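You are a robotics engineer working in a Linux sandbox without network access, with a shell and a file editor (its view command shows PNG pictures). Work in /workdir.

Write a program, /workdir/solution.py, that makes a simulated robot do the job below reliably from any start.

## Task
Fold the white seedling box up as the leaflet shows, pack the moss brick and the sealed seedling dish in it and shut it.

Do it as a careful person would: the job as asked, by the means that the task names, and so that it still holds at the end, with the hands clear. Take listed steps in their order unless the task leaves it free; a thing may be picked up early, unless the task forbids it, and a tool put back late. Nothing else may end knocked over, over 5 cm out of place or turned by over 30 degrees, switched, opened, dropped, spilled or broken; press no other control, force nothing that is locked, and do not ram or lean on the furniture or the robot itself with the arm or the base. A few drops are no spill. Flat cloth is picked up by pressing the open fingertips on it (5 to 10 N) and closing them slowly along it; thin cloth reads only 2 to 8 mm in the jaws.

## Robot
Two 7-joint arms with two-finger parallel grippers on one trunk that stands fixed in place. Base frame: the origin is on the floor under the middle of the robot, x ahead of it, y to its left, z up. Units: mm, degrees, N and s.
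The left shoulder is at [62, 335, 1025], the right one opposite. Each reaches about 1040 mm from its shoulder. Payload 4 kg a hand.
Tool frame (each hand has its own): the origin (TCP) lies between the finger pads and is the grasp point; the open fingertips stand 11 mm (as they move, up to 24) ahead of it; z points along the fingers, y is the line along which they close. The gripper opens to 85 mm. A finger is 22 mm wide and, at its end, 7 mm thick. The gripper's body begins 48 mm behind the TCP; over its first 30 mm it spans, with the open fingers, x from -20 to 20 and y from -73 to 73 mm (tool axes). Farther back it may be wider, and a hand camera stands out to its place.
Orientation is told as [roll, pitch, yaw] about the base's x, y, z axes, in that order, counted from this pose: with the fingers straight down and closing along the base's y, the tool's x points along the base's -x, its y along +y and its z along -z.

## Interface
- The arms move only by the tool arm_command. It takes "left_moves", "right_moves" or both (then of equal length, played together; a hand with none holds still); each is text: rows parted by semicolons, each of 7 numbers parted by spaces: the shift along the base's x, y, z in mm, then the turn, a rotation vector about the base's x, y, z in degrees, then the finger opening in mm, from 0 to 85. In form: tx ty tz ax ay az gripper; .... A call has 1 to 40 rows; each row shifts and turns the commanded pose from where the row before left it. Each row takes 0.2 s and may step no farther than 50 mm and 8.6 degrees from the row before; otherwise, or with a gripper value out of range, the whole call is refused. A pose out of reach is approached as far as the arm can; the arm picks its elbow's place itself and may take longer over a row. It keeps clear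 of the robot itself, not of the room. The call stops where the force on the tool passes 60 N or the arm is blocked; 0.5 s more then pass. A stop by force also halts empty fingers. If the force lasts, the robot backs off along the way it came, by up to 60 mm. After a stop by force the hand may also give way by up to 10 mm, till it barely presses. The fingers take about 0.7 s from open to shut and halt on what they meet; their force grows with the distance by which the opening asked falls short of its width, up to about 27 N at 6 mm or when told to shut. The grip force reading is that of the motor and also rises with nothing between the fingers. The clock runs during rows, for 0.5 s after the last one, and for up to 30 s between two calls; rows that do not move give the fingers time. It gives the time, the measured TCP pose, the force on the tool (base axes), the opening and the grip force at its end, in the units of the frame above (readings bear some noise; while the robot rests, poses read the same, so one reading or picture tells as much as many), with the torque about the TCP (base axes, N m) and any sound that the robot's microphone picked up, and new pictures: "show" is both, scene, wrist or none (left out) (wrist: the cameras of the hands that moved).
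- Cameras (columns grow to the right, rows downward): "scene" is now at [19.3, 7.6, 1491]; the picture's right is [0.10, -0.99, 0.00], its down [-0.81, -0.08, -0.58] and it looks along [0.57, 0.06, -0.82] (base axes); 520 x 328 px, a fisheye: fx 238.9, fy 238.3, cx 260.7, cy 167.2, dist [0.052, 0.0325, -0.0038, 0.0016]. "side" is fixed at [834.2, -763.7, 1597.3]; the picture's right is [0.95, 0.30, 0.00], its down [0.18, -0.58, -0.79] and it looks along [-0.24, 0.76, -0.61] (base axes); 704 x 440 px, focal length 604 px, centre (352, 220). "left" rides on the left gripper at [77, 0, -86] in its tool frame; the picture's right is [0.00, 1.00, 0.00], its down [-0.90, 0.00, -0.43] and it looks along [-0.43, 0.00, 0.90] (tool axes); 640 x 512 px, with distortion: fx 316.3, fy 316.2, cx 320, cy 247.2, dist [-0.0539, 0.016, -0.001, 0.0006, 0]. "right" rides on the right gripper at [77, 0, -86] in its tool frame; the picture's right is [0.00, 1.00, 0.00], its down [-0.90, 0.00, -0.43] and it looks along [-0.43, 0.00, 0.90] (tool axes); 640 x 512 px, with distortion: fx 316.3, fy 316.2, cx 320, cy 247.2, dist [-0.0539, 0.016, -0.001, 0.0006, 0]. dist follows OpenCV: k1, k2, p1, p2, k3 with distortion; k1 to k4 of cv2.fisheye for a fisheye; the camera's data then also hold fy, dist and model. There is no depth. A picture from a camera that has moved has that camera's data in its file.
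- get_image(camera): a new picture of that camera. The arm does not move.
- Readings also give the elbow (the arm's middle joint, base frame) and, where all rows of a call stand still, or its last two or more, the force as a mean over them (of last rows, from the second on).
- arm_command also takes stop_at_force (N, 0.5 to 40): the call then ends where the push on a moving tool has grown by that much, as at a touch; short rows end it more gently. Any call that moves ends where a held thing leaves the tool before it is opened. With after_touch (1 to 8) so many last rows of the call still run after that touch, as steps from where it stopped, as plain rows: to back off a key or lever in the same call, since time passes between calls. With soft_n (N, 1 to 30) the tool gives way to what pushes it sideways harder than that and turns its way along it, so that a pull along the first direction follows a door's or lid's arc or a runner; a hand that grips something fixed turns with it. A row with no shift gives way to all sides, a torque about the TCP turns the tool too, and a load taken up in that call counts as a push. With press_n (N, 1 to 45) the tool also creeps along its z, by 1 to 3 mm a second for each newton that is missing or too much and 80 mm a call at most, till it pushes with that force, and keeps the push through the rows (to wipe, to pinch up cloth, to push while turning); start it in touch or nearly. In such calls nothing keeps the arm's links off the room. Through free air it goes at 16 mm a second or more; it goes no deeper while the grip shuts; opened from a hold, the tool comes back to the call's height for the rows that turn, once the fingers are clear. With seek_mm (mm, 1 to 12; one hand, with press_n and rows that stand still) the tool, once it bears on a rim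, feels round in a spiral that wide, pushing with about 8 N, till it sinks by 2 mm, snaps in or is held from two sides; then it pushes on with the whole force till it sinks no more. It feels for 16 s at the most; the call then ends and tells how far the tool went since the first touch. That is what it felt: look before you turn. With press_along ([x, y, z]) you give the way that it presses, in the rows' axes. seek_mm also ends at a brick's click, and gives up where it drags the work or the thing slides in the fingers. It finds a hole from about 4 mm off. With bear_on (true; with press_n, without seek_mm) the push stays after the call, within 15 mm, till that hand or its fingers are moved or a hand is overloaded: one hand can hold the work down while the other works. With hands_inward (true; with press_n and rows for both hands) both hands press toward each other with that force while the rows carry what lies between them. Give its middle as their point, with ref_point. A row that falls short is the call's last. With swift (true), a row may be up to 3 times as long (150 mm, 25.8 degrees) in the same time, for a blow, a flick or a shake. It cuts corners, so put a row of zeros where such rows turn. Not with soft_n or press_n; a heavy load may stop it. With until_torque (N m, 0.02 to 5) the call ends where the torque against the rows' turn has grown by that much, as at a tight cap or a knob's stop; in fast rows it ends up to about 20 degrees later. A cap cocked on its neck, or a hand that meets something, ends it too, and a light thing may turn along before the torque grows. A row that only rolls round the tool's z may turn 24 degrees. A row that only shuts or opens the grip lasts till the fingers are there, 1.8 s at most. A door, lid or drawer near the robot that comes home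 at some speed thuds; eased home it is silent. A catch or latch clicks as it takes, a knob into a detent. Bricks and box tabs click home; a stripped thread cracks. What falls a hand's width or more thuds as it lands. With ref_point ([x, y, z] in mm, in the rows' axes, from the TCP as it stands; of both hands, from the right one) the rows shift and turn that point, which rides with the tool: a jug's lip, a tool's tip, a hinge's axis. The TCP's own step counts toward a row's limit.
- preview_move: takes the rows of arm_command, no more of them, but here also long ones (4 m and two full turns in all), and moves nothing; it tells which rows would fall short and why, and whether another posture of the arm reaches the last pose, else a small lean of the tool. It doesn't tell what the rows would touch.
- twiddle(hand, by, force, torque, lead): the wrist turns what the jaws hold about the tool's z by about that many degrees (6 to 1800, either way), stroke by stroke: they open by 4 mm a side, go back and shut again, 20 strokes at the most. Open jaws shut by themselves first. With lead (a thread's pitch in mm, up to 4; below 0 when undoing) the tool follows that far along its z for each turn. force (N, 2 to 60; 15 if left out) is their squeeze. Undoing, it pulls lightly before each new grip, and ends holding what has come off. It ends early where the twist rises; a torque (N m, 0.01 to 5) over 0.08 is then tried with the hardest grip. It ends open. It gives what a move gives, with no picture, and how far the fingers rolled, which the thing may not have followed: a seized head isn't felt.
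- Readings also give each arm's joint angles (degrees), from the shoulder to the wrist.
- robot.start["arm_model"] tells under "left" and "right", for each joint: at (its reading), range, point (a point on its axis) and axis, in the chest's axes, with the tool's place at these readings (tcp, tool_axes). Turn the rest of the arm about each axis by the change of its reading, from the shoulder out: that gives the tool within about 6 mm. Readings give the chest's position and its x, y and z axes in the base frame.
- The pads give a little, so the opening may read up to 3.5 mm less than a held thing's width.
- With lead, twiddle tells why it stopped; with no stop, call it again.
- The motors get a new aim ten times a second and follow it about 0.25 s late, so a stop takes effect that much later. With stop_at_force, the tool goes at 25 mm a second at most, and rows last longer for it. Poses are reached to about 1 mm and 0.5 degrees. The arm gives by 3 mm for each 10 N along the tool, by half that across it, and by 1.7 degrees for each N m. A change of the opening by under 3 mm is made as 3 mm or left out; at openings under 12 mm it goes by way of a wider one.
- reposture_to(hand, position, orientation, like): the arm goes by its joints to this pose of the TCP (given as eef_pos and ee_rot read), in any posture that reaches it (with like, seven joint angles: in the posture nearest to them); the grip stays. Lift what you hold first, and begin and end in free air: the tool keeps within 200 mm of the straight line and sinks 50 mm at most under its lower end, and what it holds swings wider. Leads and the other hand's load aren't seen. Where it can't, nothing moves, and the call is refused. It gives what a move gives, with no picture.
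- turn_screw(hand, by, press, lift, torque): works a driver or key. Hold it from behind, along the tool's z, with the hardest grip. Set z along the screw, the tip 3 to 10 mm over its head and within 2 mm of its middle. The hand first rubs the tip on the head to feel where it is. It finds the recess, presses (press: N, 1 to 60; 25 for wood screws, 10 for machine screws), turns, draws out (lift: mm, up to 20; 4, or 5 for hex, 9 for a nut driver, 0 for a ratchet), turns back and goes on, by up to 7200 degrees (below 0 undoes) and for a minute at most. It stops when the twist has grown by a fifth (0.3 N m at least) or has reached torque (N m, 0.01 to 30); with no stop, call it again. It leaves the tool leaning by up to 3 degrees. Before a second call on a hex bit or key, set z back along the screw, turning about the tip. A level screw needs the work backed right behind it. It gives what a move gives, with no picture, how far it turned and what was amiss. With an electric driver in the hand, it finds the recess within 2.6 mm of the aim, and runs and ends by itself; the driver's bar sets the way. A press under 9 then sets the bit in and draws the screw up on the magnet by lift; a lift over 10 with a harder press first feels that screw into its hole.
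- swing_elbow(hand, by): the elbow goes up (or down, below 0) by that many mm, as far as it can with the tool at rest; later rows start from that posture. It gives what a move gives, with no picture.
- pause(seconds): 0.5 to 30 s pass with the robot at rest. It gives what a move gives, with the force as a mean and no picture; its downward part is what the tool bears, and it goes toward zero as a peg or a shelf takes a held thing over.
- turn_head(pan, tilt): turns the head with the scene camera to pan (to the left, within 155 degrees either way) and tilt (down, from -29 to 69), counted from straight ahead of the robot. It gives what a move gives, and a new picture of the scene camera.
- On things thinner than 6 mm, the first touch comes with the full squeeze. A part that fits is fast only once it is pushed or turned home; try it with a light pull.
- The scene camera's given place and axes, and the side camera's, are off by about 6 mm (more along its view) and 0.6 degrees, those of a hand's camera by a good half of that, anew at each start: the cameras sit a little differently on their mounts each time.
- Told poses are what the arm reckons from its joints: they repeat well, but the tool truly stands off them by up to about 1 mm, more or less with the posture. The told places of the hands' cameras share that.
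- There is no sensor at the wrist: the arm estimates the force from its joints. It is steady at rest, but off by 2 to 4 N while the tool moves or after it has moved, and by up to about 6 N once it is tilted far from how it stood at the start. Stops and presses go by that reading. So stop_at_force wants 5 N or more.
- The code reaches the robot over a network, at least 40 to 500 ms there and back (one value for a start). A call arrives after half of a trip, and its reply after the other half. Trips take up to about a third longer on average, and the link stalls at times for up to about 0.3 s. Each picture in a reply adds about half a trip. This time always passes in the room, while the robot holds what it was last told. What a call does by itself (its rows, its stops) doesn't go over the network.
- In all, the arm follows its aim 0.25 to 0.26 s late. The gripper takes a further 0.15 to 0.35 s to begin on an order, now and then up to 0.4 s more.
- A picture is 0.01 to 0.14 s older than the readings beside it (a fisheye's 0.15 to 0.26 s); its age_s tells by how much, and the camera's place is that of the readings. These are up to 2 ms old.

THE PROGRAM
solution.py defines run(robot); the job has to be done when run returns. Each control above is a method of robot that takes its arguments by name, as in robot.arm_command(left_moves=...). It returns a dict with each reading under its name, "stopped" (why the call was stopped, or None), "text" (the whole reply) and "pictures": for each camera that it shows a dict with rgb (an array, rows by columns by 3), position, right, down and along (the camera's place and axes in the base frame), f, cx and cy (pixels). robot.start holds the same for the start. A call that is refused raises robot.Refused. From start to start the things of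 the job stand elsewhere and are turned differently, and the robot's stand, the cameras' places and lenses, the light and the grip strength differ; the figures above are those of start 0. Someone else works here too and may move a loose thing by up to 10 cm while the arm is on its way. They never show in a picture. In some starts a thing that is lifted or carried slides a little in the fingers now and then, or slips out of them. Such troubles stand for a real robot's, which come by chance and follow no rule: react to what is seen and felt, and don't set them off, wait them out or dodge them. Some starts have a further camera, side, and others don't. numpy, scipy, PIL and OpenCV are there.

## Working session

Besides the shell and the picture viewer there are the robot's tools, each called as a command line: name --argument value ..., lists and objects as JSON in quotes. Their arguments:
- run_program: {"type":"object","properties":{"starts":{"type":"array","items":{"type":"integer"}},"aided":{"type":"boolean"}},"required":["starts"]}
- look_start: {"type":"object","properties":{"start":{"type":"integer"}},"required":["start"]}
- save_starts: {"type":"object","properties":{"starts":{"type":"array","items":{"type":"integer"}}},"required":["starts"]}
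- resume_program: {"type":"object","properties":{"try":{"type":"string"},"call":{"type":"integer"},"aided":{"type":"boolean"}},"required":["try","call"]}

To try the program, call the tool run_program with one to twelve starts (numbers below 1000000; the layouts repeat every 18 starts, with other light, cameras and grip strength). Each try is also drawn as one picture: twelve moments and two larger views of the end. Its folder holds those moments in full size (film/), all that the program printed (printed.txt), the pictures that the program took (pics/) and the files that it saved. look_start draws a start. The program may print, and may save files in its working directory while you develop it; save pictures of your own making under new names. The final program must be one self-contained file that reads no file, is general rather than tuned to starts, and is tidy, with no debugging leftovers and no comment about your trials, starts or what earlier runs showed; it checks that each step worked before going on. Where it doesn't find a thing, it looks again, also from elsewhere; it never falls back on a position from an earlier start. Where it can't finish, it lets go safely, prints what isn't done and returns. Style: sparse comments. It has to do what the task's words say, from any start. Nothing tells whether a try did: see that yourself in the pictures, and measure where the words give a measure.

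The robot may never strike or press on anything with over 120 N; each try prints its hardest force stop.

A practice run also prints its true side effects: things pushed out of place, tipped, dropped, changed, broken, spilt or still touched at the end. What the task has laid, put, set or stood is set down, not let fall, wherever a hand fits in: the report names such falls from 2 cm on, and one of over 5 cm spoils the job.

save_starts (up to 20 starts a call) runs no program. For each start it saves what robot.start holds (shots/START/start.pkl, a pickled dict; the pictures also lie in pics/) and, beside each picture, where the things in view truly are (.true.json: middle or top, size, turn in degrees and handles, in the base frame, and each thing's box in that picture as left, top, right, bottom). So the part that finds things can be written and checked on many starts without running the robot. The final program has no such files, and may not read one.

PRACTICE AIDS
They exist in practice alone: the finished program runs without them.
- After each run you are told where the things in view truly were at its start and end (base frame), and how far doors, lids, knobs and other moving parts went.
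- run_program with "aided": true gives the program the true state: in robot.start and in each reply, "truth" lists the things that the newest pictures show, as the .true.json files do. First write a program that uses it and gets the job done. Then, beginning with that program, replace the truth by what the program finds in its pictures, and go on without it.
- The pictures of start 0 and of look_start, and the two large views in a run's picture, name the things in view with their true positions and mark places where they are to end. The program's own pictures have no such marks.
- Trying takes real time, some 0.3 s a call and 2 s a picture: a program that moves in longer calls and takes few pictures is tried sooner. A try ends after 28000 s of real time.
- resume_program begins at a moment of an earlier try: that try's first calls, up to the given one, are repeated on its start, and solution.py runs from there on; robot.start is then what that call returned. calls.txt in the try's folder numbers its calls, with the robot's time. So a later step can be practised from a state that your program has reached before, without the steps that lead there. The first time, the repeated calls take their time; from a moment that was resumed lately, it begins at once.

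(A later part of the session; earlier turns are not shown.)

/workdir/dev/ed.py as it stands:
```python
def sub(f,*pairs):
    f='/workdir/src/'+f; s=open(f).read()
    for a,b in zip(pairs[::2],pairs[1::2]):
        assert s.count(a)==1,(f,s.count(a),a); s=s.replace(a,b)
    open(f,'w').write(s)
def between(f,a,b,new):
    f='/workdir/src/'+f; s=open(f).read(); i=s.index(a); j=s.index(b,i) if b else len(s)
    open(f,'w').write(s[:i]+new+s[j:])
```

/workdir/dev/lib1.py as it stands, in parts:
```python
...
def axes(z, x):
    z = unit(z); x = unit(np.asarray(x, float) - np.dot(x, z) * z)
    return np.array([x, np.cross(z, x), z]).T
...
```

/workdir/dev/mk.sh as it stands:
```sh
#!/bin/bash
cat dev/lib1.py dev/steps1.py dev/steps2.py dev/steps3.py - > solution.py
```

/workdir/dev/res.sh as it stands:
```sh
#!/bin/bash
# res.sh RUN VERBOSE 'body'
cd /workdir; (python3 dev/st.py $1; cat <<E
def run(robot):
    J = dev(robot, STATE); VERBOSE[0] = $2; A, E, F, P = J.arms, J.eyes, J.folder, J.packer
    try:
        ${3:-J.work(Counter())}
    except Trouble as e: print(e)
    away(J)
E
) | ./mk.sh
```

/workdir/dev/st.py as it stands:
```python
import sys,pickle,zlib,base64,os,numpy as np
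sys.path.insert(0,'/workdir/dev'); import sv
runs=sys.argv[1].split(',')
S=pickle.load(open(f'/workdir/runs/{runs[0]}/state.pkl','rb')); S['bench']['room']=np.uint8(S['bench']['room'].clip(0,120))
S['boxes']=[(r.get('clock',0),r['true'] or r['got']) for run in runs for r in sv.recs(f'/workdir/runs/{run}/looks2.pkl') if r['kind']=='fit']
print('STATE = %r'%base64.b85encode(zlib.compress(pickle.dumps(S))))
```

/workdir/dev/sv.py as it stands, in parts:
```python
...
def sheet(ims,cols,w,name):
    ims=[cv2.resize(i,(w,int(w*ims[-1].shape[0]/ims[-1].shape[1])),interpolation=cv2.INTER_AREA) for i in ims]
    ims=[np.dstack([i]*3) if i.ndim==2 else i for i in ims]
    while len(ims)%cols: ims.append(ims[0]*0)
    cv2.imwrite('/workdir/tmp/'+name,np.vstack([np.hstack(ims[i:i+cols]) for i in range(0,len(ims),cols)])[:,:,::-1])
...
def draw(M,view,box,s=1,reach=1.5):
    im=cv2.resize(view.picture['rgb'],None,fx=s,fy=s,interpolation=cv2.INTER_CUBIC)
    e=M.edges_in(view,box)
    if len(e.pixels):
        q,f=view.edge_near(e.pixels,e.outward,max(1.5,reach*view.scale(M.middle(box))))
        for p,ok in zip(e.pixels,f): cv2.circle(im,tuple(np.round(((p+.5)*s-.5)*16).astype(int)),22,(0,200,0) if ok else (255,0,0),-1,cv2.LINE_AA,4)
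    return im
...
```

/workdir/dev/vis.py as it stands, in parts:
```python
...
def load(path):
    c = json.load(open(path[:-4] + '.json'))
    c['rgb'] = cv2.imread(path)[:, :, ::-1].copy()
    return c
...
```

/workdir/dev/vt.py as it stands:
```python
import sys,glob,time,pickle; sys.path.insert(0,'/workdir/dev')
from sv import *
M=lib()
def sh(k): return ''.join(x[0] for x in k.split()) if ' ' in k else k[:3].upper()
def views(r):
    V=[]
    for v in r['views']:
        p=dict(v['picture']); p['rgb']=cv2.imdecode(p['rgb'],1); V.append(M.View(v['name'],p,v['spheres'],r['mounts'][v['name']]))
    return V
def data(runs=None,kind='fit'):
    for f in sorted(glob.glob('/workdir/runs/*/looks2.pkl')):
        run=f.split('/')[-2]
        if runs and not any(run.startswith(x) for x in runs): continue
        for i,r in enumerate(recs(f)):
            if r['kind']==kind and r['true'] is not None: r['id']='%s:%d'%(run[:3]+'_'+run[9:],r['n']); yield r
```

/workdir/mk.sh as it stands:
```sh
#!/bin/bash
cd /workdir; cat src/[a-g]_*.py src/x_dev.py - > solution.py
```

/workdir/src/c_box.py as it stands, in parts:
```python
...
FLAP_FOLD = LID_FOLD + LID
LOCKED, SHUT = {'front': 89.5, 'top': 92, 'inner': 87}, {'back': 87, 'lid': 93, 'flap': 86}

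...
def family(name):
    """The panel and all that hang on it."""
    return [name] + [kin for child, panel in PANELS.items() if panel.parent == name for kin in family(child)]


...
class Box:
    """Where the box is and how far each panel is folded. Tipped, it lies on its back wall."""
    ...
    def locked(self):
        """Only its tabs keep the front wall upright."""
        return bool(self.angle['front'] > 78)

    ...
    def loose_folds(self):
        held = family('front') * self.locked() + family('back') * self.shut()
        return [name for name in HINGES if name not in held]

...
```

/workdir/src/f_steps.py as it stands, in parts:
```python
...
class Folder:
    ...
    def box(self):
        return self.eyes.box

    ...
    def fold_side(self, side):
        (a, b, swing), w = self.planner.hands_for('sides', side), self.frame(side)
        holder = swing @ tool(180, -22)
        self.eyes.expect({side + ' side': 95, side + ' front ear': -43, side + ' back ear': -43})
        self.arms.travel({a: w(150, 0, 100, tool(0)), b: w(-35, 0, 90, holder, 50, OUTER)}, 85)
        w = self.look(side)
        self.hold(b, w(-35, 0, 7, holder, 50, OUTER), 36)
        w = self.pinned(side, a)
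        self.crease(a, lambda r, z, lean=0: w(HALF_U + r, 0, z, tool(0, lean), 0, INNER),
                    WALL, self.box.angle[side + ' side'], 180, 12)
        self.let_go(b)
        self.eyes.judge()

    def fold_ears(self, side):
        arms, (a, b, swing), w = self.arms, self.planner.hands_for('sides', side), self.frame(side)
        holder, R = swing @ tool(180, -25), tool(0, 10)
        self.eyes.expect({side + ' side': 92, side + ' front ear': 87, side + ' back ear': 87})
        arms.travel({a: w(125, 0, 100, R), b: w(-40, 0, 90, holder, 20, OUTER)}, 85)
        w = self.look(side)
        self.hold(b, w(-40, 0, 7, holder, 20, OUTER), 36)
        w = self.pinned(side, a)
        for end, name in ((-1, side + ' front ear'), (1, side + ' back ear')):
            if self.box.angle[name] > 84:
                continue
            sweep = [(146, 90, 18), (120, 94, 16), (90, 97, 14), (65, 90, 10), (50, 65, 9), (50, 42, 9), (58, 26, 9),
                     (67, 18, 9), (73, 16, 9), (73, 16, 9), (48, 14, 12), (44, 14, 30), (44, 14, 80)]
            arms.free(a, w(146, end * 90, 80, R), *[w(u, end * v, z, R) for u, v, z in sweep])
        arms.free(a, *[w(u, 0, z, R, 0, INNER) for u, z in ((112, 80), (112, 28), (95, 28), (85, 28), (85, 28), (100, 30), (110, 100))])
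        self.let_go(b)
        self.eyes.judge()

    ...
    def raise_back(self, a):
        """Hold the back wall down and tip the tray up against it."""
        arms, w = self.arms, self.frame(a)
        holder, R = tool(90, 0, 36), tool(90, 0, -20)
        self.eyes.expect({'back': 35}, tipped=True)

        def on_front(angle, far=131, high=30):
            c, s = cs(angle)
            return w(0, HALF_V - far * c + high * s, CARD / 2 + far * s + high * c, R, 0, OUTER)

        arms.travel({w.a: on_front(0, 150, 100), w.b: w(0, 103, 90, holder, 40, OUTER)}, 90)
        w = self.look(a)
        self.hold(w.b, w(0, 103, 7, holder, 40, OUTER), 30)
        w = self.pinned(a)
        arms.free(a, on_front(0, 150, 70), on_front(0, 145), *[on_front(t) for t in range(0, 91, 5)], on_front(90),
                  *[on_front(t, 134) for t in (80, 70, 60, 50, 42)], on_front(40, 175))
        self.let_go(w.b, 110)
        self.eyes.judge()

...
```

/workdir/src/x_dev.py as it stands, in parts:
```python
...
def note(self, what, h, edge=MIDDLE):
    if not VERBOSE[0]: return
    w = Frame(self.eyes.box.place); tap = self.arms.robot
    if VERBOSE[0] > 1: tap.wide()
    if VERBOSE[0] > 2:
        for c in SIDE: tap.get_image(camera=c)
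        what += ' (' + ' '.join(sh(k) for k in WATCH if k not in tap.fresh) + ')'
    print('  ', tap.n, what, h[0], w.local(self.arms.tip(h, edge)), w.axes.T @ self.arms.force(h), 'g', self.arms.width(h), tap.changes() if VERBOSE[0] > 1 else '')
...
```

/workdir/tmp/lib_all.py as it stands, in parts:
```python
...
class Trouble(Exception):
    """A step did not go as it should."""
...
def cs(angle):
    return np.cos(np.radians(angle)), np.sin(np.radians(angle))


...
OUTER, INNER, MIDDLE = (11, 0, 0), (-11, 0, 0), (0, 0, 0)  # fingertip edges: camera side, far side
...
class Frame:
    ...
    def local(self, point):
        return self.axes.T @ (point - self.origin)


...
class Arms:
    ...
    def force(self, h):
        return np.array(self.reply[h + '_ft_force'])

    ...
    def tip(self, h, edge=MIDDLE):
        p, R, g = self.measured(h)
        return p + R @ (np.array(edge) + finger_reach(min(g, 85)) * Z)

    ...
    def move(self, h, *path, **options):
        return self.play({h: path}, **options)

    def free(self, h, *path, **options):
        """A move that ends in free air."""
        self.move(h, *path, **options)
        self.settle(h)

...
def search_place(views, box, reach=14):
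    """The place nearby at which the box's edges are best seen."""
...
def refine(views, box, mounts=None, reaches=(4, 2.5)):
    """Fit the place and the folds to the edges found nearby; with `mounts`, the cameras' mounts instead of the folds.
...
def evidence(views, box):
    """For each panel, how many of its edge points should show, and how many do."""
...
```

View /workdir/runs/136_start37/film.png

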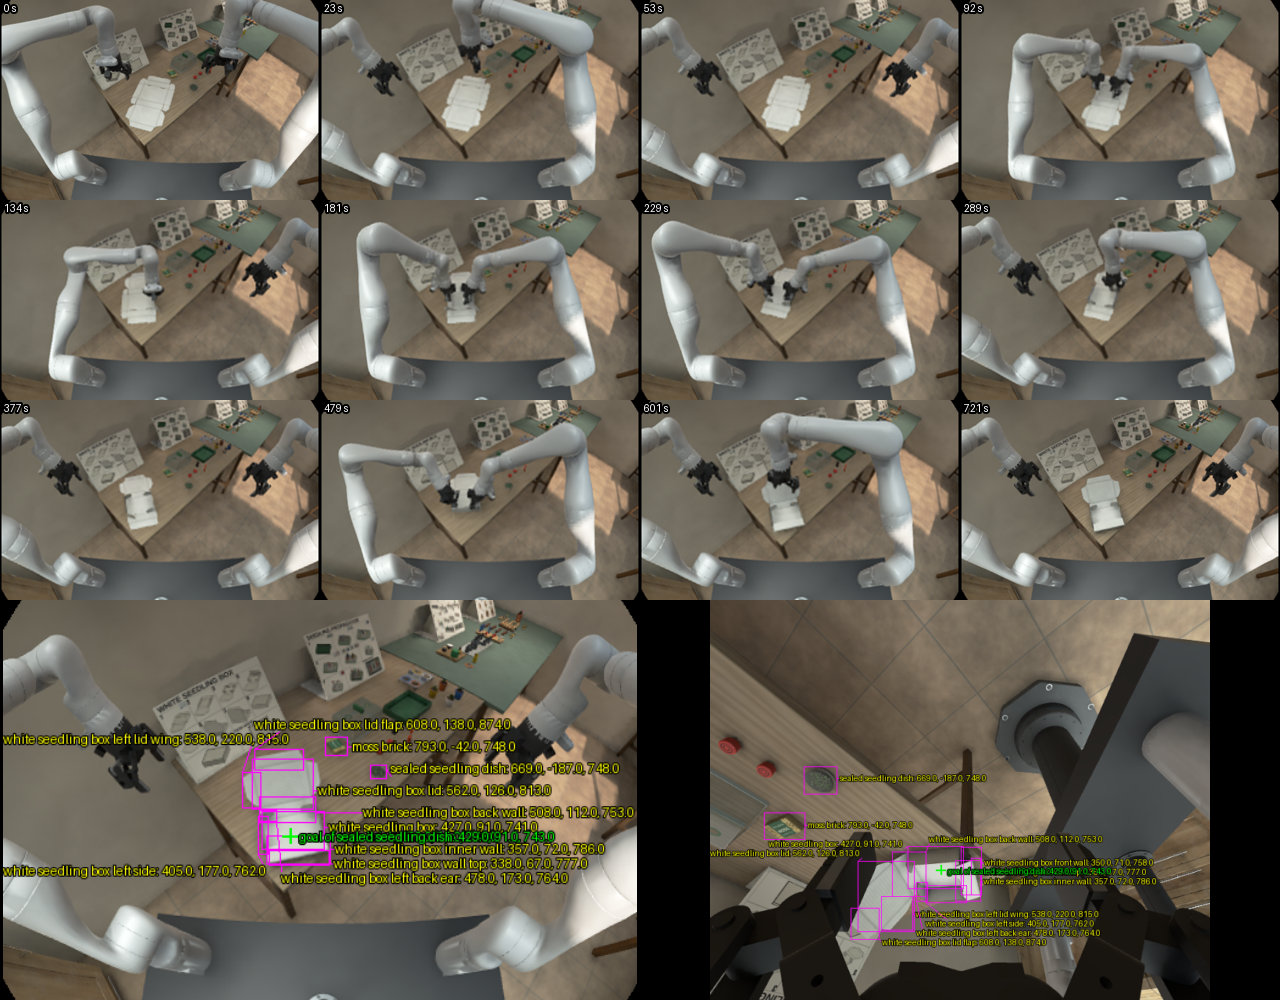

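```bash
cd /workdir; sed -n '73,84p;189,227p' runs/136_start37/calls.txt | tr '\n' ';'; ls runs/136_start37/pics | head -5
```

```text
73 211.1 s get_image;74 216.6 s arm_command;75 216.6 s get_image;76 216.7 s get_image;77 218.1 s arm_command;78 222.1 s arm_command;79 223.9 s arm_command;80 223.9 s get_image;81 228.6 s arm_command;82 231.4 s arm_command;83 232.8 s arm_command;84 234.5 s arm_command;189 488.0 s get_image;190 501.9 s arm_command;191 505.3 s arm_command;192 505.4 s get_image;193 506.7 s arm_command;194 508.4 s arm_command;195 510.2 s arm_command;196 515.8 s arm_command;197 517.4 s arm_command;198 518.7 s arm_command;199 518.8 s get_image;200 520.5 s arm_command;201 521.5 s arm_command;202 522.6 s arm_command;203 523.6 s arm_command;204 527.7 s arm_command;205 531.2 s arm_command;206 531.3 s get_image;207 536.3 s arm_command;208 536.4 s get_image;209 543.0 s arm_command;210 546.4 s arm_command;211 546.5 s get_image;212 551.5 s arm_command;213 551.5 s get_image;214 558.1 s arm_command;215 569.0 s arm_command;216 569.1 s get_image;217 569.2 s get_image;218 570.5 s arm_command;219 574.4 s arm_command;220 576.1 s arm_command;221 576.2 s get_image;222 576.3 s get_image;223 583.1 s arm_command;224 584.5 s arm_command;225 584.5 s get_image;226 584.7 s get_image;227 589.1 s arm_command;000_left.json
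000_left.png
000_right.json
000_right.png
000_scene.json
```

```bash
cd /workdir; python3 - <<'E'
import sys; sys.path.insert(0,'dev')
from ed import *
sub('f_steps.py','''            arms.free(a, w(146, end * 90, 80, R), *[w(u, end * v, z, R) for u, v, z in sweep])
''','''            arms.move(a, w(146, end * 90, 80, R))
            for u, v, z in sweep:
                arms.move(a, w(u, end * v, z, R)); self.note('%s b %s' % ((u, v, z), w.axes.T @ arms.force(b)), a)
''')
E
dev/res.sh 136_start37 2 "print(J.planner.hands_for('sides','left')); F.fold_ears('left')"
```

```text
(no output)
```

resume_program --try "runs/136_start37" --call 73 --aided true

```text
start 37: the program ran to its end; ended at 262 s after 67 calls; force stops 0; side effects: none; picture: runs/137_start37/film.png
truly, at the start (base frame, mm): white seedling box middle [604.0, 85.0, 741.0], turned 77.0 degrees; moss brick middle [793.0, -36.0, 748.0], turned -151.0 degrees; white seedling box inside top [602.0, 86.0, 743.0], turned 77.0 degrees; sealed seedling dish middle [669.0, -187.0, 748.0], turned -65.0 degrees; white seedling box right lid wing middle [457.0, 218.0, 741.0], turned to 0.0 degrees (shut 90.0, open 0.0); white seedling box right back ear middle [542.0, 209.0, 741.0], turned to 0.0 degrees (shut 90.0, open 0.0); white seedling box lid middle [438.0, 122.0, 741.0], turned to -0.0 degrees (shut 90.0, open 0.0); white seedling box back wall middle [518.0, 104.0, 741.0], turned to -0.0 degrees (shut 90.0, open 0.0); white seedling box right side middle [627.0, 190.0, 741.0], turned to 0.0 degrees (shut 90.0, open 0.0); white seedling box lid flap middle [363.0, 139.0, 741.0], turned to 0.0 degrees (shut 90.0, open 0.0); white seedling box left lid wing middle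 [415.0, 28.0, 741.0], turned to 0.0 degrees (shut 90.0, open 0.0); white seedling box right front ear middle [714.0, 170.0, 741.0], turned to -0.0 degrees (shut 90.0, open 0.0); white seedling box left back ear middle [496.0, 0.0, 741.0], turned to 0.0 degrees (shut 90.0, open 0.0); white seedling box front wall middle [689.0, 66.0, 741.0], turned to -0.0 degrees (shut 90.0, open 0.0); white seedling box left side middle [580.0, -19.0, 741.0], turned to 0.0 degrees (shut 90.0, open 0.0); white seedling box wall top middle [712.0, 61.0, 741.0], turned to -0.0 degrees (shut 90.0, open 0.0)
truly, at the end (base frame, mm): white seedling box middle [549.0, 137.0, 742.0], turned -83.0 degrees; moss brick middle [793.0, -36.0, 748.0], turned -151.0 degrees; white seedling box inside top [551.0, 137.0, 743.0], turned -83.0 degrees; sealed seedling dish middle [669.0, -187.0, 748.0], turned -65.0 degrees; white seedling box right side middle [560.0, 52.0, 762.0], turned to 92.2 degrees (shut 90.0, open 0.0); white seedling box right front ear middle [492.0, 69.0, 761.0], turned to 86.8 degrees (shut 90.0, open 0.0); white seedling box right back ear middle [621.0, 83.0, 761.0], turned to 86.5 degrees (shut 90.0, open 0.0); white seedling box left side middle [538.0, 222.0, 762.0], turned to 92.2 degrees (shut 90.0, open 0.0); white seedling box front wall middle [462.0, 126.0, 742.0], turned to 0.1 degrees (shut 90.0, open 0.0); white seedling box left front ear middle [482.0, 189.0, 761.0], turned to 96.4 degrees (shut 90.0, open 0.0); white seedling box left back ear middle [602.0, 207.0, 761.0], turned to 95.0 degrees (shut 90.0, open 0.0); white seedling box back wall middle [636.0, 148.0, 742.0], turned to 0.1 degrees (shut 90.0, open 0.0); white seedling box wall top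 middle [439.0, 123.0, 742.0], turned to 0.6 degrees (shut 90.0, open 0.0); white seedling box inner wall middle [415.0, 120.0, 742.0], turned to 0.1 degrees (shut 90.0, open 0.0); white seedling box lid middle [717.0, 158.0, 742.0], turned to -0.1 degrees (shut 90.0, open 0.0); white seedling box right lid wing middle [732.0, 62.0, 742.0], turned to 0.0 degrees (shut 90.0, open 0.0)
truly, parts that move: white seedling box right lid wing turns from 90 (shut) to 0 (open) degrees: 0 at the start, 0 to 0 on the way, 0 at the end; white seedling box right back ear turns from 90 (shut) to 0 (open) degrees: 0 at the start, -75.2 to 86.7 on the way, 86.5 at the end; white seedling box lid turns from 90 (shut) to 0 (open) degrees: -0 at the start, -0.2 to 0.2 on the way, -0.1 at the end; white seedling box back wall turns from 90 (shut) to 0 (open) degrees: -0 at the start, -0.1 to 0.2 on the way, 0.1 at the end; white seedling box right side turns from 90 (shut) to 0 (open) degrees: 0 at the start, 0 to 159.5 on the way, 92.2 at the end; white seedling box lid flap turns from 90 (shut) to 0 (open) degrees: 0 at the start, 0 to 0 on the way, 0 at the end; white seedling box left lid wing turns from 90 (shut) to 0 (open) degrees: 0 at the start, 0 to 0.1 on the way, 0.1 at the end; white seedling box right front ear turns from 90 (shut) to 0 (open) degrees: -0 at the start, -75.2 to 87.4 on the way, 86.8 at the end
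4 lfe -44 ls 96 rbe 87 rfe 87 rs 92
  8 @544,135,-85 
   11 (146, 90, 18) b [-11.1  -6.9  34.6] l [-145.5  -89.9   17.6] [ 0.2 -0.5 -0.5] g 0.0 
   13 (120, 94, 16) b [-10.6  -6.7  34. ] l [-119.8  -93.6   16.1] [ 0.   0.1 -0.1] g 0.0 lfe -32
   15 (90, 97, 14) b [-10.6  -6.4  33.8] l [-89.3 -97.   13.7] [-1.8  0.1 -0.3] g 0.0 lfe 16
   17 (65, 90, 10) b [-13.9  -2.5  35.2] l [-68.5 -91.5   9.9] [-7.4 -4.1  3.1] g 0.0 @551,132,-81 lfe 41 ls 93
   19 (50, 65, 9) b [-12.1  -1.   33.6] l [-49.4 -64.4   8.8] [ 0.2 -2.9  0. ] g 0.0 @553,133,-83 lfe 114
   21 (50, 42, 9) b [-12.   -1.8  34.1] l [-50.1 -41.4   8.7] [ 1.4 -2.1  0.7] g 0.0 lfe 146 ls 88
   23 (58, 26, 9) b [-11.5  -1.5  34.1] l [-58.6 -25.7   9.2] [ 1.1 -0.  -0.5] g 0.0 lfe 163 ls 82
   25 (67, 18, 9) b [-10.9  -1.2  33.8] l [-65.2 -19.    9.6] [ 4.  -3.3  1.1] g 0.0 lfe 172
   27 (73, 16, 9) b [-7.   1.2 33. ] l [-68.7 -17.6  10.1] [ 8.3 -4.6  0.7] g 0.0 @553,137,-83 lbe -40
   29 (73, 16, 9) b [-7.9  0.5 34.7] l [-69.2 -17.6  10. ] [ 7.7 -4.4  0.5] g 0.0 
   31 (48, 14, 12) b [-8.2  0.3 34.9] l [-48.9 -13.9  12.5] [ 0.3 -0.3 -1.2] g 0.0 lfe 150
   33 (44, 14, 30) b [-7.6  0.7 34.5] l [-44.3 -14.2  30.4] [ 0.1 -1.3 -1.4] g 0.0 lfe 139
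   35 (44, 14, 80) b [-7.6  0.8 34.4] l [-44.3 -13.3  80.5] [ 0.3  0.8 -0.7] g 0.0 lfe 97
   38 (146, 90, 18) b [-7.6  0.4 34.7] l [-146.4   90.7   18.9] [-0.1 -0.5  0.4] g 0.0 
   40 (120, 94, 16) b [-7.2  0.7 34.3] l [-120.8   94.7   15.9] [-0.2 -0.4  1. ] g 0.0 lbe -24
   42 (90, 97, 14) b [-7.4  0.5 34.5] l [-90.4  97.5  14.5] [-1.8 -0.4 -0.9] g 0.0 lbe 28 ls 92
   44 (65, 90, 10) b [-7.5  0.5 34.4] l [-65.7  90.7  10. ] [-0.5 -0.6 -1.2] g 0.0 lbe 76
   46 (50, 65, 9) b [-7.5  0.4 35.1] l [-50.1  65.4   9.6] [ 0.3 -0.6  0.5] g 0.0 lbe 124 ls 89
   48 (50, 42, 9) b [-7.5  0.6 34.7] l [-50.5  42.7   8.9] [ 0.1  0.6 -0.1] g 0.0 lbe 146
   50 (58, 26, 9) b [-7.5  0.5 34.9] l [-58.4  26.4   8.8] [ 0.1  1.1 -0.5] g 0.0 lbe 161 ls 86
   52 (67, 18, 9) b [-7.4  0.6 34.6] l [-67.5  18.6   9.5] [ 1.1 -0.   0.5] g 0.0 lbe 171
   54 (73, 16, 9) b [-7.2  0.7 34.7] l [-71.5  17.2  10.3] [4.6 1.4 0. ] g 0.0 ls 76
   56 (73, 16, 9) b [-7.   0.8 34.5] l [-71.7  17.1  10.3] [ 4.4  1.2 -0.1] g 0.0 
   58 (48, 14, 12) b [-7.5  0.5 34.9] l [-48.9  14.4  12.6] [ 1.  -1.5 -0.2] g 0.0 lbe 96 ls 78
   60 (44, 14, 30) b [-7.   0.8 34.4] l [-44.1  14.3  30.4] [ 0.1 -1.  -1.2] g 0.0 
   62 (44, 14, 80) b [-7.   0.8 34.4] l [-44.1  14.8  80.2] [-0.1 -0.8  0.4] g 0.0 
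  66 @549,137,-83 ls 92
```

```bash
cd /workdir; ls runs/137_start37/pics | grep png | tail -38 | head -14 | tr '\n' ' '; sed -n '80,92p' runs/137_start37/calls.txt | tr '\n' ';'
```

```text
095_left.png 096_side.png 099_right.png 100_left.png 104_left.png 107_side.png 110_side.png 112_side.png 114_side.png 116_side.png 118_side.png 120_side.png 122_side.png 124_side.png 80 221.1 s arm_command;81 221.1 s get_image;82 223.4 s arm_command;83 224.5 s arm_command;84 224.6 s get_image;85 225.4 s arm_command;86 225.5 s get_image;87 226.3 s arm_command;88 226.3 s get_image;89 227.3 s arm_command;90 227.4 s get_image;91 228.2 s arm_command;92 228.3 s get_image;
```

```bash
cd /workdir; python3 - <<'E'
import cv2,numpy as np,json
ims=[]
for n in (112,114,116,118):
    im=cv2.imread(f'runs/137_start37/pics/{n}_side.png'); c=json.load(open(f'runs/137_start37/pics/{n}_side.json'))
    p=np.array([490,190,760])-c['position']; z=p@c['along']; x=int(c['cx']+c['f']*(p@c['right'])/z); y=int(c['cy']+c['f']*(p@c['down'])/z)
    ims.append(cv2.resize(im[y-50:y+50,x-60:x+60],None,fx=5,fy=5,interpolation=cv2.INTER_CUBIC))
cv2.imwrite('tmp/a.png',np.vstack([np.hstack(ims[:2]),np.hstack(ims[2:])]))
E
```

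```text
(no output)
```

View /workdir/tmp/a.png

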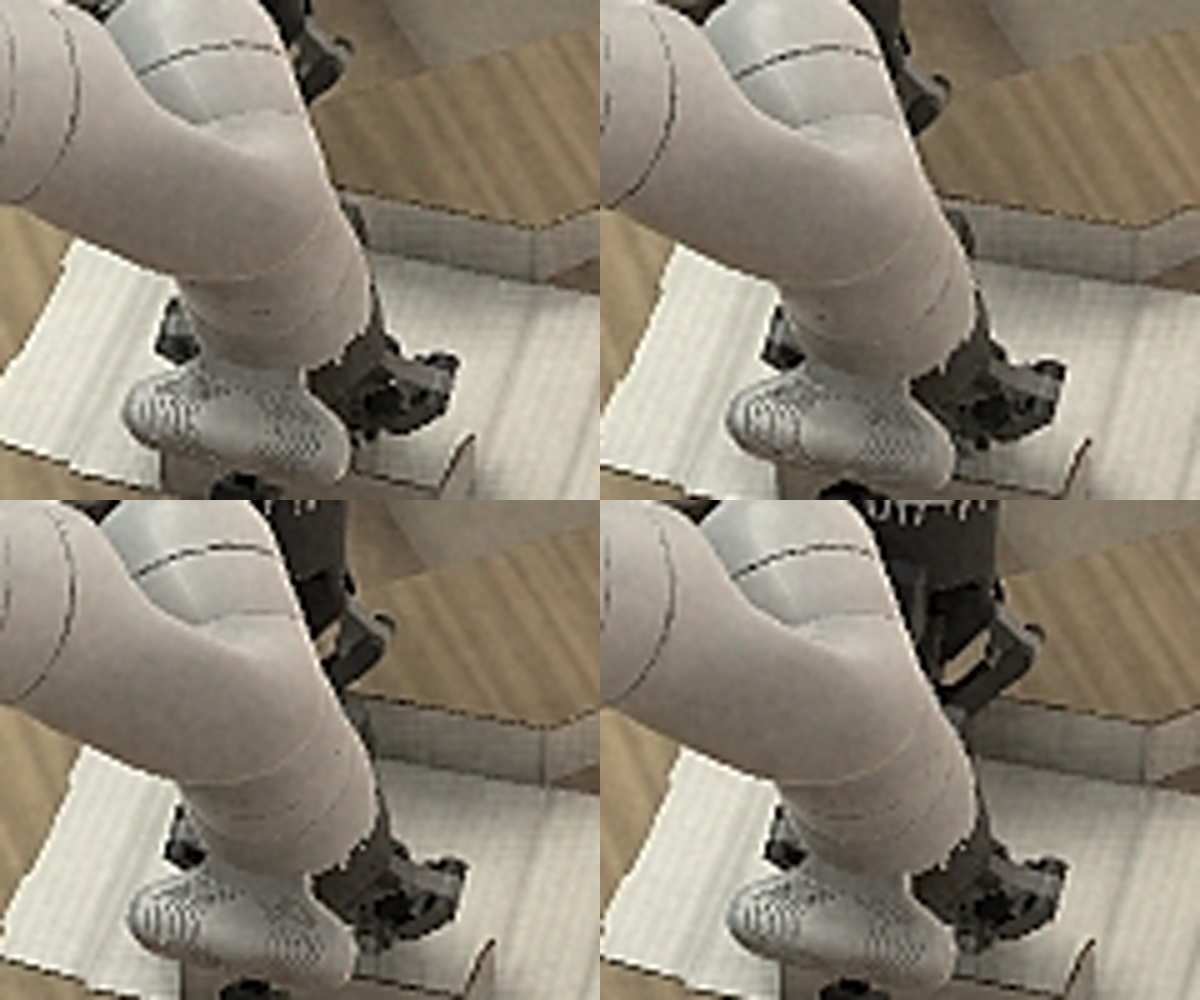

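```bash
cd /workdir; python3 - <<'E'
import sys; sys.path.insert(0,'dev')
from ed import *
between('f_steps.py','''            sweep = [(146, 90, 18)''','''        arms.free(a, *[w(u, 0, z, R, 0, INNER)''','''            sweep = PAR['sweep']
            arms.move(a, w(146, end * 90, 80, R))
            for u, v, z in sweep:
                arms.move(a, w(u, end * v, z, R)); self.note('%s' % ((u, v, z),), a)
            return
''')
E
dev/res.sh 136_start37 2 "PAR['sweep']=[(146,90,18),(120,94,16),(90,97,14),(85,96,13),(80,94,12),(75,93,11),(70,91,11),(65,90,10),(60,82,10)]; F.fold_ears('left')"
```

```text
(no output)
```

resume_program --try "runs/136_start37" --call 73 --aided true

```text
start 37: the program ran to its end; ended at 234 s after 28 calls; force stops 0; side effects: seedling box is still touched; seedling box left front ear is still touched; picture: runs/138_start37/film.png
truly, at the start (base frame, mm): white seedling box middle [604.0, 85.0, 741.0], turned 77.0 degrees; moss brick middle [793.0, -36.0, 748.0], turned -151.0 degrees; white seedling box inside top [602.0, 86.0, 743.0], turned 77.0 degrees; sealed seedling dish middle [669.0, -187.0, 748.0], turned -65.0 degrees; white seedling box right lid wing middle [457.0, 218.0, 741.0], turned to 0.0 degrees (shut 90.0, open 0.0); white seedling box right back ear middle [542.0, 209.0, 741.0], turned to 0.0 degrees (shut 90.0, open 0.0); white seedling box lid middle [438.0, 122.0, 741.0], turned to -0.0 degrees (shut 90.0, open 0.0); white seedling box back wall middle [518.0, 104.0, 741.0], turned to -0.0 degrees (shut 90.0, open 0.0); white seedling box right side middle [627.0, 190.0, 741.0], turned to 0.0 degrees (shut 90.0, open 0.0); white seedling box lid flap middle [363.0,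 139.0, 741.0], turned to 0.0 degrees (shut 90.0, open 0.0); white seedling box left lid wing middle [415.0, 28.0, 741.0], turned to 0.0 degrees (shut 90.0, open 0.0); white seedling box right front ear middle [714.0, 170.0, 741.0], turned to -0.0 degrees (shut 90.0, open 0.0); white seedling box left back ear middle [496.0, 0.0, 741.0], turned to 0.0 degrees (shut 90.0, open 0.0); white seedling box front wall middle [689.0, 66.0, 741.0], turned to -0.0 degrees (shut 90.0, open 0.0); white seedling box left side middle [580.0, -19.0, 741.0], turned to 0.0 degrees (shut 90.0, open 0.0); white seedling box wall top middle [712.0, 61.0, 741.0], turned to -0.0 degrees (shut 90.0, open 0.0)
truly, at the end (base frame, mm): white seedling box middle [551.0, 132.0, 741.0], turned -82.0 degrees; moss brick middle [793.0, -36.0, 748.0], turned -151.0 degrees; white seedling box inside top [552.0, 132.0, 743.0], turned -82.0 degrees; sealed seedling dish middle [669.0, -187.0, 748.0], turned -65.0 degrees; white seedling box left front ear middle [460.0, 187.0, 761.0], turned to 42.8 degrees (shut 90.0, open 0.0); white seedling box right side middle [563.0, 47.0, 762.0], turned to 92.2 degrees (shut 90.0, open 0.0); white seedling box right front ear middle [496.0, 63.0, 761.0], turned to 87.0 degrees (shut 90.0, open 0.0); white seedling box right back ear middle [624.0, 80.0, 761.0], turned to 86.6 degrees (shut 90.0, open 0.0); white seedling box front wall middle [464.0, 119.0, 741.0], turned to -0.2 degrees (shut 90.0, open 0.0); white seedling box left side middle [538.0, 216.0, 762.0], turned to 93.4 degrees (shut 90.0, open 0.0); white seedling box wall top middle [441.0, 116.0, 741.0], turned to 0.9 degrees (shut 90.0, open 0.0); white seedling box inner wall middle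 [418.0, 112.0, 742.0], turned to 0.0 degrees (shut 90.0, open 0.0); white seedling box back wall middle [637.0, 145.0, 741.0], turned to 0.2 degrees (shut 90.0, open 0.0); white seedling box left back ear middle [615.0, 244.0, 763.0], turned to -44.4 degrees (shut 90.0, open 0.0); white seedling box lid middle [718.0, 157.0, 742.0], turned to -0.1 degrees (shut 90.0, open 0.0); white seedling box right lid wing middle [735.0, 61.0, 742.0], turned to 0.0 degrees (shut 90.0, open 0.0)
truly, parts that move: white seedling box right lid wing turns from 90 (shut) to 0 (open) degrees: 0 at the start, 0 to 0 on the way, 0 at the end; white seedling box right back ear turns from 90 (shut) to 0 (open) degrees: 0 at the start, 0 to 86.7 on the way, 86.6 at the end; white seedling box lid turns from 90 (shut) to 0 (open) degrees: -0 at the start, -0.1 to -0 on the way, -0.1 at the end; white seedling box back wall turns from 90 (shut) to 0 (open) degrees: -0 at the start, -0 to 0.2 on the way, 0.2 at the end; white seedling box right side turns from 90 (shut) to 0 (open) degrees: 0 at the start, 0 to 92.2 on the way, 92.2 at the end; white seedling box lid flap turns from 90 (shut) to 0 (open) degrees: 0 at the start, 0 to 0 on the way, 0 at the end; white seedling box left lid wing turns from 90 (shut) to 0 (open) degrees: 0 at the start, 0 to 0.1 on the way, 0.1 at the end; white seedling box right front ear turns from 90 (shut) to 0 (open) degrees: -0 at the start, -0 to 87 on the way, 87 at the end
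  4 @542,132,-85 lbe -44 lfe -44 ls 96 rbe 87 rfe 87 rs 92
  8 @544,135,-85 
   11 (146, 90, 18) l [-145.5  -88.7   17.8] [-0.3 -0.2 -0.5] g 0.0 
   13 (120, 94, 16) l [-120.1  -93.6   15.9] [-0.3  0.5 -0.1] g 0.0 lfe -32
   15 (90, 97, 14) l [-90.2 -96.4  14.1] [-1.7 -0.8  0. ] g 0.0 lfe 15
   17 (85, 96, 13) l [-86.3 -95.3  13.5] [-5.1 -1.2  1.5] g 0.0 lfe 21
   19 (80, 94, 12) l [-85.6 -95.4  13.7] [-11.7  -5.    5.6] g 0.0 
   21 (75, 93, 11) l [-85.2 -95.1  13.8] [-18.9  -6.3   9.5] g 0.0 
   23 (70, 91, 11) l [-80.9 -94.4  13.3] [-19.   -8.7   9.8] g 0.0 @547,134,-83 
   25 (65, 90, 10) l [-75.4 -93.3  12.7] [-20.   -9.3  10.8] g 0.0 @550,132,-82 lfe 25
   27 (60, 82, 10) l [-70.  -90.1  12.2] [-19.  -15.6  11.5] g 0.0 lfe 41 ls 94
```

```bash
cd /workdir; dev/res.sh 136_start37 2 "PAR['sweep']=[(146,90,18),(140,92,5),(118,100,5)]+[(round(96-38*cs(t)[1]),round(70+38*cs(t)[0]),round(5+0.16*t,1)) for t in (0,10,20,30,40,50,60)]+[(50,65,13)]; F.fold_ears('left')"
```

```text
(no output)
```

resume_program --try "runs/136_start37" --call 73 --aided true

```text
start 37: the program ran to its end; ended at 236 s after 32 calls; force stops 0; side effects: seedling box is still touched; seedling box left front ear is still touched; picture: runs/139_start37/film.png
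truly, at the start (base frame, mm): white seedling box middle [604.0, 85.0, 741.0], turned 77.0 degrees; moss brick middle [793.0, -36.0, 748.0], turned -151.0 degrees; white seedling box inside top [602.0, 86.0, 743.0], turned 77.0 degrees; sealed seedling dish middle [669.0, -187.0, 748.0], turned -65.0 degrees; white seedling box right lid wing middle [457.0, 218.0, 741.0], turned to 0.0 degrees (shut 90.0, open 0.0); white seedling box right back ear middle [542.0, 209.0, 741.0], turned to 0.0 degrees (shut 90.0, open 0.0); white seedling box lid middle [438.0, 122.0, 741.0], turned to -0.0 degrees (shut 90.0, open 0.0); white seedling box back wall middle [518.0, 104.0, 741.0], turned to -0.0 degrees (shut 90.0, open 0.0); white seedling box right side middle [627.0, 190.0, 741.0], turned to 0.0 degrees (shut 90.0, open 0.0); white seedling box lid flap middle [363.0, 139.0, 741.0], turned to 0.0 degrees (shut 90.0, open 0.0); white seedling box left lid wing middle [415.0, 28.0, 741.0], turned to 0.0 degrees (shut 90.0, open 0.0); white seedling box right front ear middle [714.0, 170.0, 741.0], turned to -0.0 degrees (shut 90.0, open 0.0); white seedling box left back ear middle [496.0, 0.0, 741.0], turned to 0.0 degrees (shut 90.0, open 0.0); white seedling box front wall middle [689.0, 66.0, 741.0], turned to -0.0 degrees (shut 90.0, open 0.0); white seedling box left side middle [580.0, -19.0, 741.0], turned to 0.0 degrees (shut 90.0, open 0.0); white seedling box wall top middle [712.0, 61.0, 741.0], turned to -0.0 degrees (shut 90.0, open 0.0)
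truly, at the end (base frame, mm): white seedling box middle [545.0, 136.0, 741.0], turned -85.0 degrees; moss brick middle [793.0, -36.0, 748.0], turned -151.0 degrees; white seedling box inside top [547.0, 137.0, 743.0], turned -85.0 degrees; sealed seedling dish middle [669.0, -187.0, 748.0], turned -65.0 degrees; white seedling box left front ear middle [488.0, 194.0, 761.0], turned to 115.8 degrees (shut 90.0, open 0.0); white seedling box right side middle [553.0, 51.0, 762.0], turned to 92.2 degrees (shut 90.0, open 0.0); white seedling box right front ear middle [487.0, 71.0, 761.0], turned to 87.0 degrees (shut 90.0, open 0.0); white seedling box front wall middle [458.0, 128.0, 741.0], turned to 0.0 degrees (shut 90.0, open 0.0); white seedling box right back ear middle [615.0, 80.0, 761.0], turned to 86.6 degrees (shut 90.0, open 0.0); white seedling box left side middle [537.0, 222.0, 762.0], turned to 91.5 degrees (shut 90.0, open 0.0); white seedling box wall top middle [435.0, 126.0, 742.0], turned to 0.4 degrees (shut 90.0, open 0.0); white seedling box inner wall middle [411.0, 124.0, 742.0], turned to 0.0 degrees (shut 90.0, open 0.0); white seedling box back wall middle [632.0, 144.0, 741.0], turned to 0.2 degrees (shut 90.0, open 0.0); white seedling box left back ear middle [615.0, 246.0, 762.0], turned to -44.4 degrees (shut 90.0, open 0.0); white seedling box lid middle [714.0, 152.0, 742.0], turned to -0.1 degrees (shut 90.0, open 0.0); white seedling box right lid wing middle [725.0, 55.0, 742.0], turned to 0.0 degrees (shut 90.0, open 0.0)
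truly, parts that move: white seedling box right lid wing turns from 90 (shut) to 0 (open) degrees: 0 at the start, 0 to 0 on the way, 0 at the end; white seedling box right back ear turns from 90 (shut) to 0 (open) degrees: 0 at the start, 0 to 86.7 on the way, 86.6 at the end; white seedling box lid turns from 90 (shut) to 0 (open) degrees: -0 at the start, -0.1 to -0 on the way, -0.1 at the end; white seedling box back wall turns from 90 (shut) to 0 (open) degrees: -0 at the start, -0 to 0.2 on the way, 0.2 at the end; white seedling box right side turns from 90 (shut) to 0 (open) degrees: 0 at the start, 0 to 92.2 on the way, 92.2 at the end; white seedling box lid flap turns from 90 (shut) to 0 (open) degrees: 0 at the start, 0 to 0 on the way, 0 at the end; white seedling box left lid wing turns from 90 (shut) to 0 (open) degrees: 0 at the start, 0 to 0.1 on the way, 0.1 at the end; white seedling box right front ear turns from 90 (shut) to 0 (open) degrees: -0 at the start, -0 to 87 on the way, 87 at the end
  4 @542,132,-85 lbe -44 lfe -44 ls 96 rbe 87 rfe 87 rs 92
  8 @544,135,-85 
   11 (146, 90, 18) l [-146.1  -89.3   18. ] [ 0.2 -0.6 -0.5] g 0.0 
   13 (140, 92, 5) l [-139.8  -91.4    4.9] [-0.7 -0.8  0.9] g 0.0 
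   15 (118, 100, 5) l [-117.9  -99.     5.1] [-1.  -0.6  0.3] g 0.0 lfe -26
   17 (96, 108, 5.0) l [ -95.9 -107.7    4.6] [-1.2 -0.4 -1.6] g 0.0 lfe 4
   19 (89, 107, 6.6) l [ -89.2 -106.7    6.1] [-1.7 -1.3 -0.6] g 0.0 lfe 13
   21 (83, 106, 8.2) l [ -82.9 -105.9    7.7] [-1.1 -1.6 -0.8] g 0.0 lfe 23
   23 (77, 103, 9.8) l [ -76.8 -101.9    9.9] [-1.2 -0.7 -0.8] g 0.0 lfe 33 ls 94
   25 (72, 99, 11.4) l [-71.5 -98.5  11.4] [-1.3 -1.6 -0.6] g 0.0 lfe 43
   27 (67, 94, 13.0) l [-67.4 -93.6  13.2] [-0.7 -1.8 -0.3] g 0.0 lfe 55
   29 (63, 89, 14.6) l [-63.2 -88.7  13.9] [-2.5 -1.3 -1.1] g 0.0 lfe 68
   31 (50, 65, 13) l [-49.7 -64.5  12.5] [-1.  -3.1  1.2] g 0.0 lfe 117
```

```bash
cd /workdir; python3 - <<'E'
import sys; sys.path.insert(0,'dev')
from ed import *
between('f_steps.py','''            sweep = PAR['sweep']''','''        arms.free(a, *[w(u, 0, z, R, 0, INNER)''','''            # The rising finger keeps the ear's corner out of the creases that it has to cross.
            arc = [(96 - 38 * cs(t)[1], 70 + 38 * cs(t)[0], 5 + t / 6) for t in range(0, 61, 10)]
            bend = (50, 65, 13), (50, 42, 10), (58, 26, 9), (67, 18, 9), (73, 16, 9), (73, 16, 9)
            arms.move(a, *[w(u, end * v, z, R) for u, v, z in ((146, 90, 80), (146, 90, 18), (140, 92, 5), (118, 100, 5))])
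            if arms.move(a, *[w(u, end * v, z, R) for u, v, z in arc], stop_at_force=12):
                raise Trouble('the %s has caught' % name)
            arms.free(a, *[w(u, end * v, z, R) for u, v, z in (*bend, (48, 14, 12), (44, 14, 30), (44, 14, 80))])
''')
sub('f_steps.py',"WALL, self.box.angle[side + ' side'], 180, 12)","WALL, self.box.angle[side + ' side'], 180, 7)")
sub('c_box.py',"LOCKED, SHUT = {'front': 89.5, 'top': 92, 'inner': 87}, {'back': 87, 'lid': 93, 'flap': 86}",
"""LOCKED = {'front': 89.5, 'top': 93, 'inner': 86, 'left side': 90.5, 'right side': 90.5, 'left front ear': 90, 'right front ear': 90}
SHUT = {'back': 87, 'lid': 93, 'flap': 86}""","held = family('front') * self.locked()","held = list(LOCKED) * self.locked()")
sub('f_steps.py','''        arms.free(a, on_front(0, 150, 70), on_front(0, 145), *[on_front(t) for t in range(0, 91, 5)], on_front(90),
                  *[on_front(t, 134) for t in (80, 70, 60, 50, 42)], on_front(40, 175))
''','''        arms.move(a, on_front(0, 150, 70), on_front(0, 145))
        for t0 in range(0, 90, 10):
            arms.move(a, on_front(t0 + 5), on_front(t0 + 10)); self.note('%d b %s %s' % (t0 + 10, w.local(arms.tip(w.b, OUTER)), w.axes.T @ arms.force(w.b)), a, OUTER)
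        arms.free(a, *[on_front(t, 134) for t in (80, 70, 60, 50, 42)], on_front(40, 175))
''')
E
cat > tmp/w.py <<'E'
import sys; sys.path.insert(0,'dev')
from vt import *
ims=[]
for r in data(['136']):
    if r['n'] in (199,222):
        V=views(r); T=M.Box(*r['true']); B=M.Box(*r['prior']); print(r['id'],T.place,B.place)
        b=M.refine(V,M.search_place(V,B)); print(b.place, [x.sum() for x in M.evidence(V,b)])
        ims+=[draw(M,v,b) for v in V]
sheet(ims,2,640,'a.png')
E
python3 tmp/w.py; dev/res.sh 136_start37 2 "F.raise_back('right')"
```

```text
136_37:199 [430.  91. -75.] [430.  90. -75.]
[429.91  91.43 -75.17] [np.float64(150.0), np.float64(110.0)]
136_37:222 [430.  91. -75.] [429.13  90.54 -75.15]
[428.82  90.53 -75.13] [np.float64(229.0), np.float64(164.0)]
```

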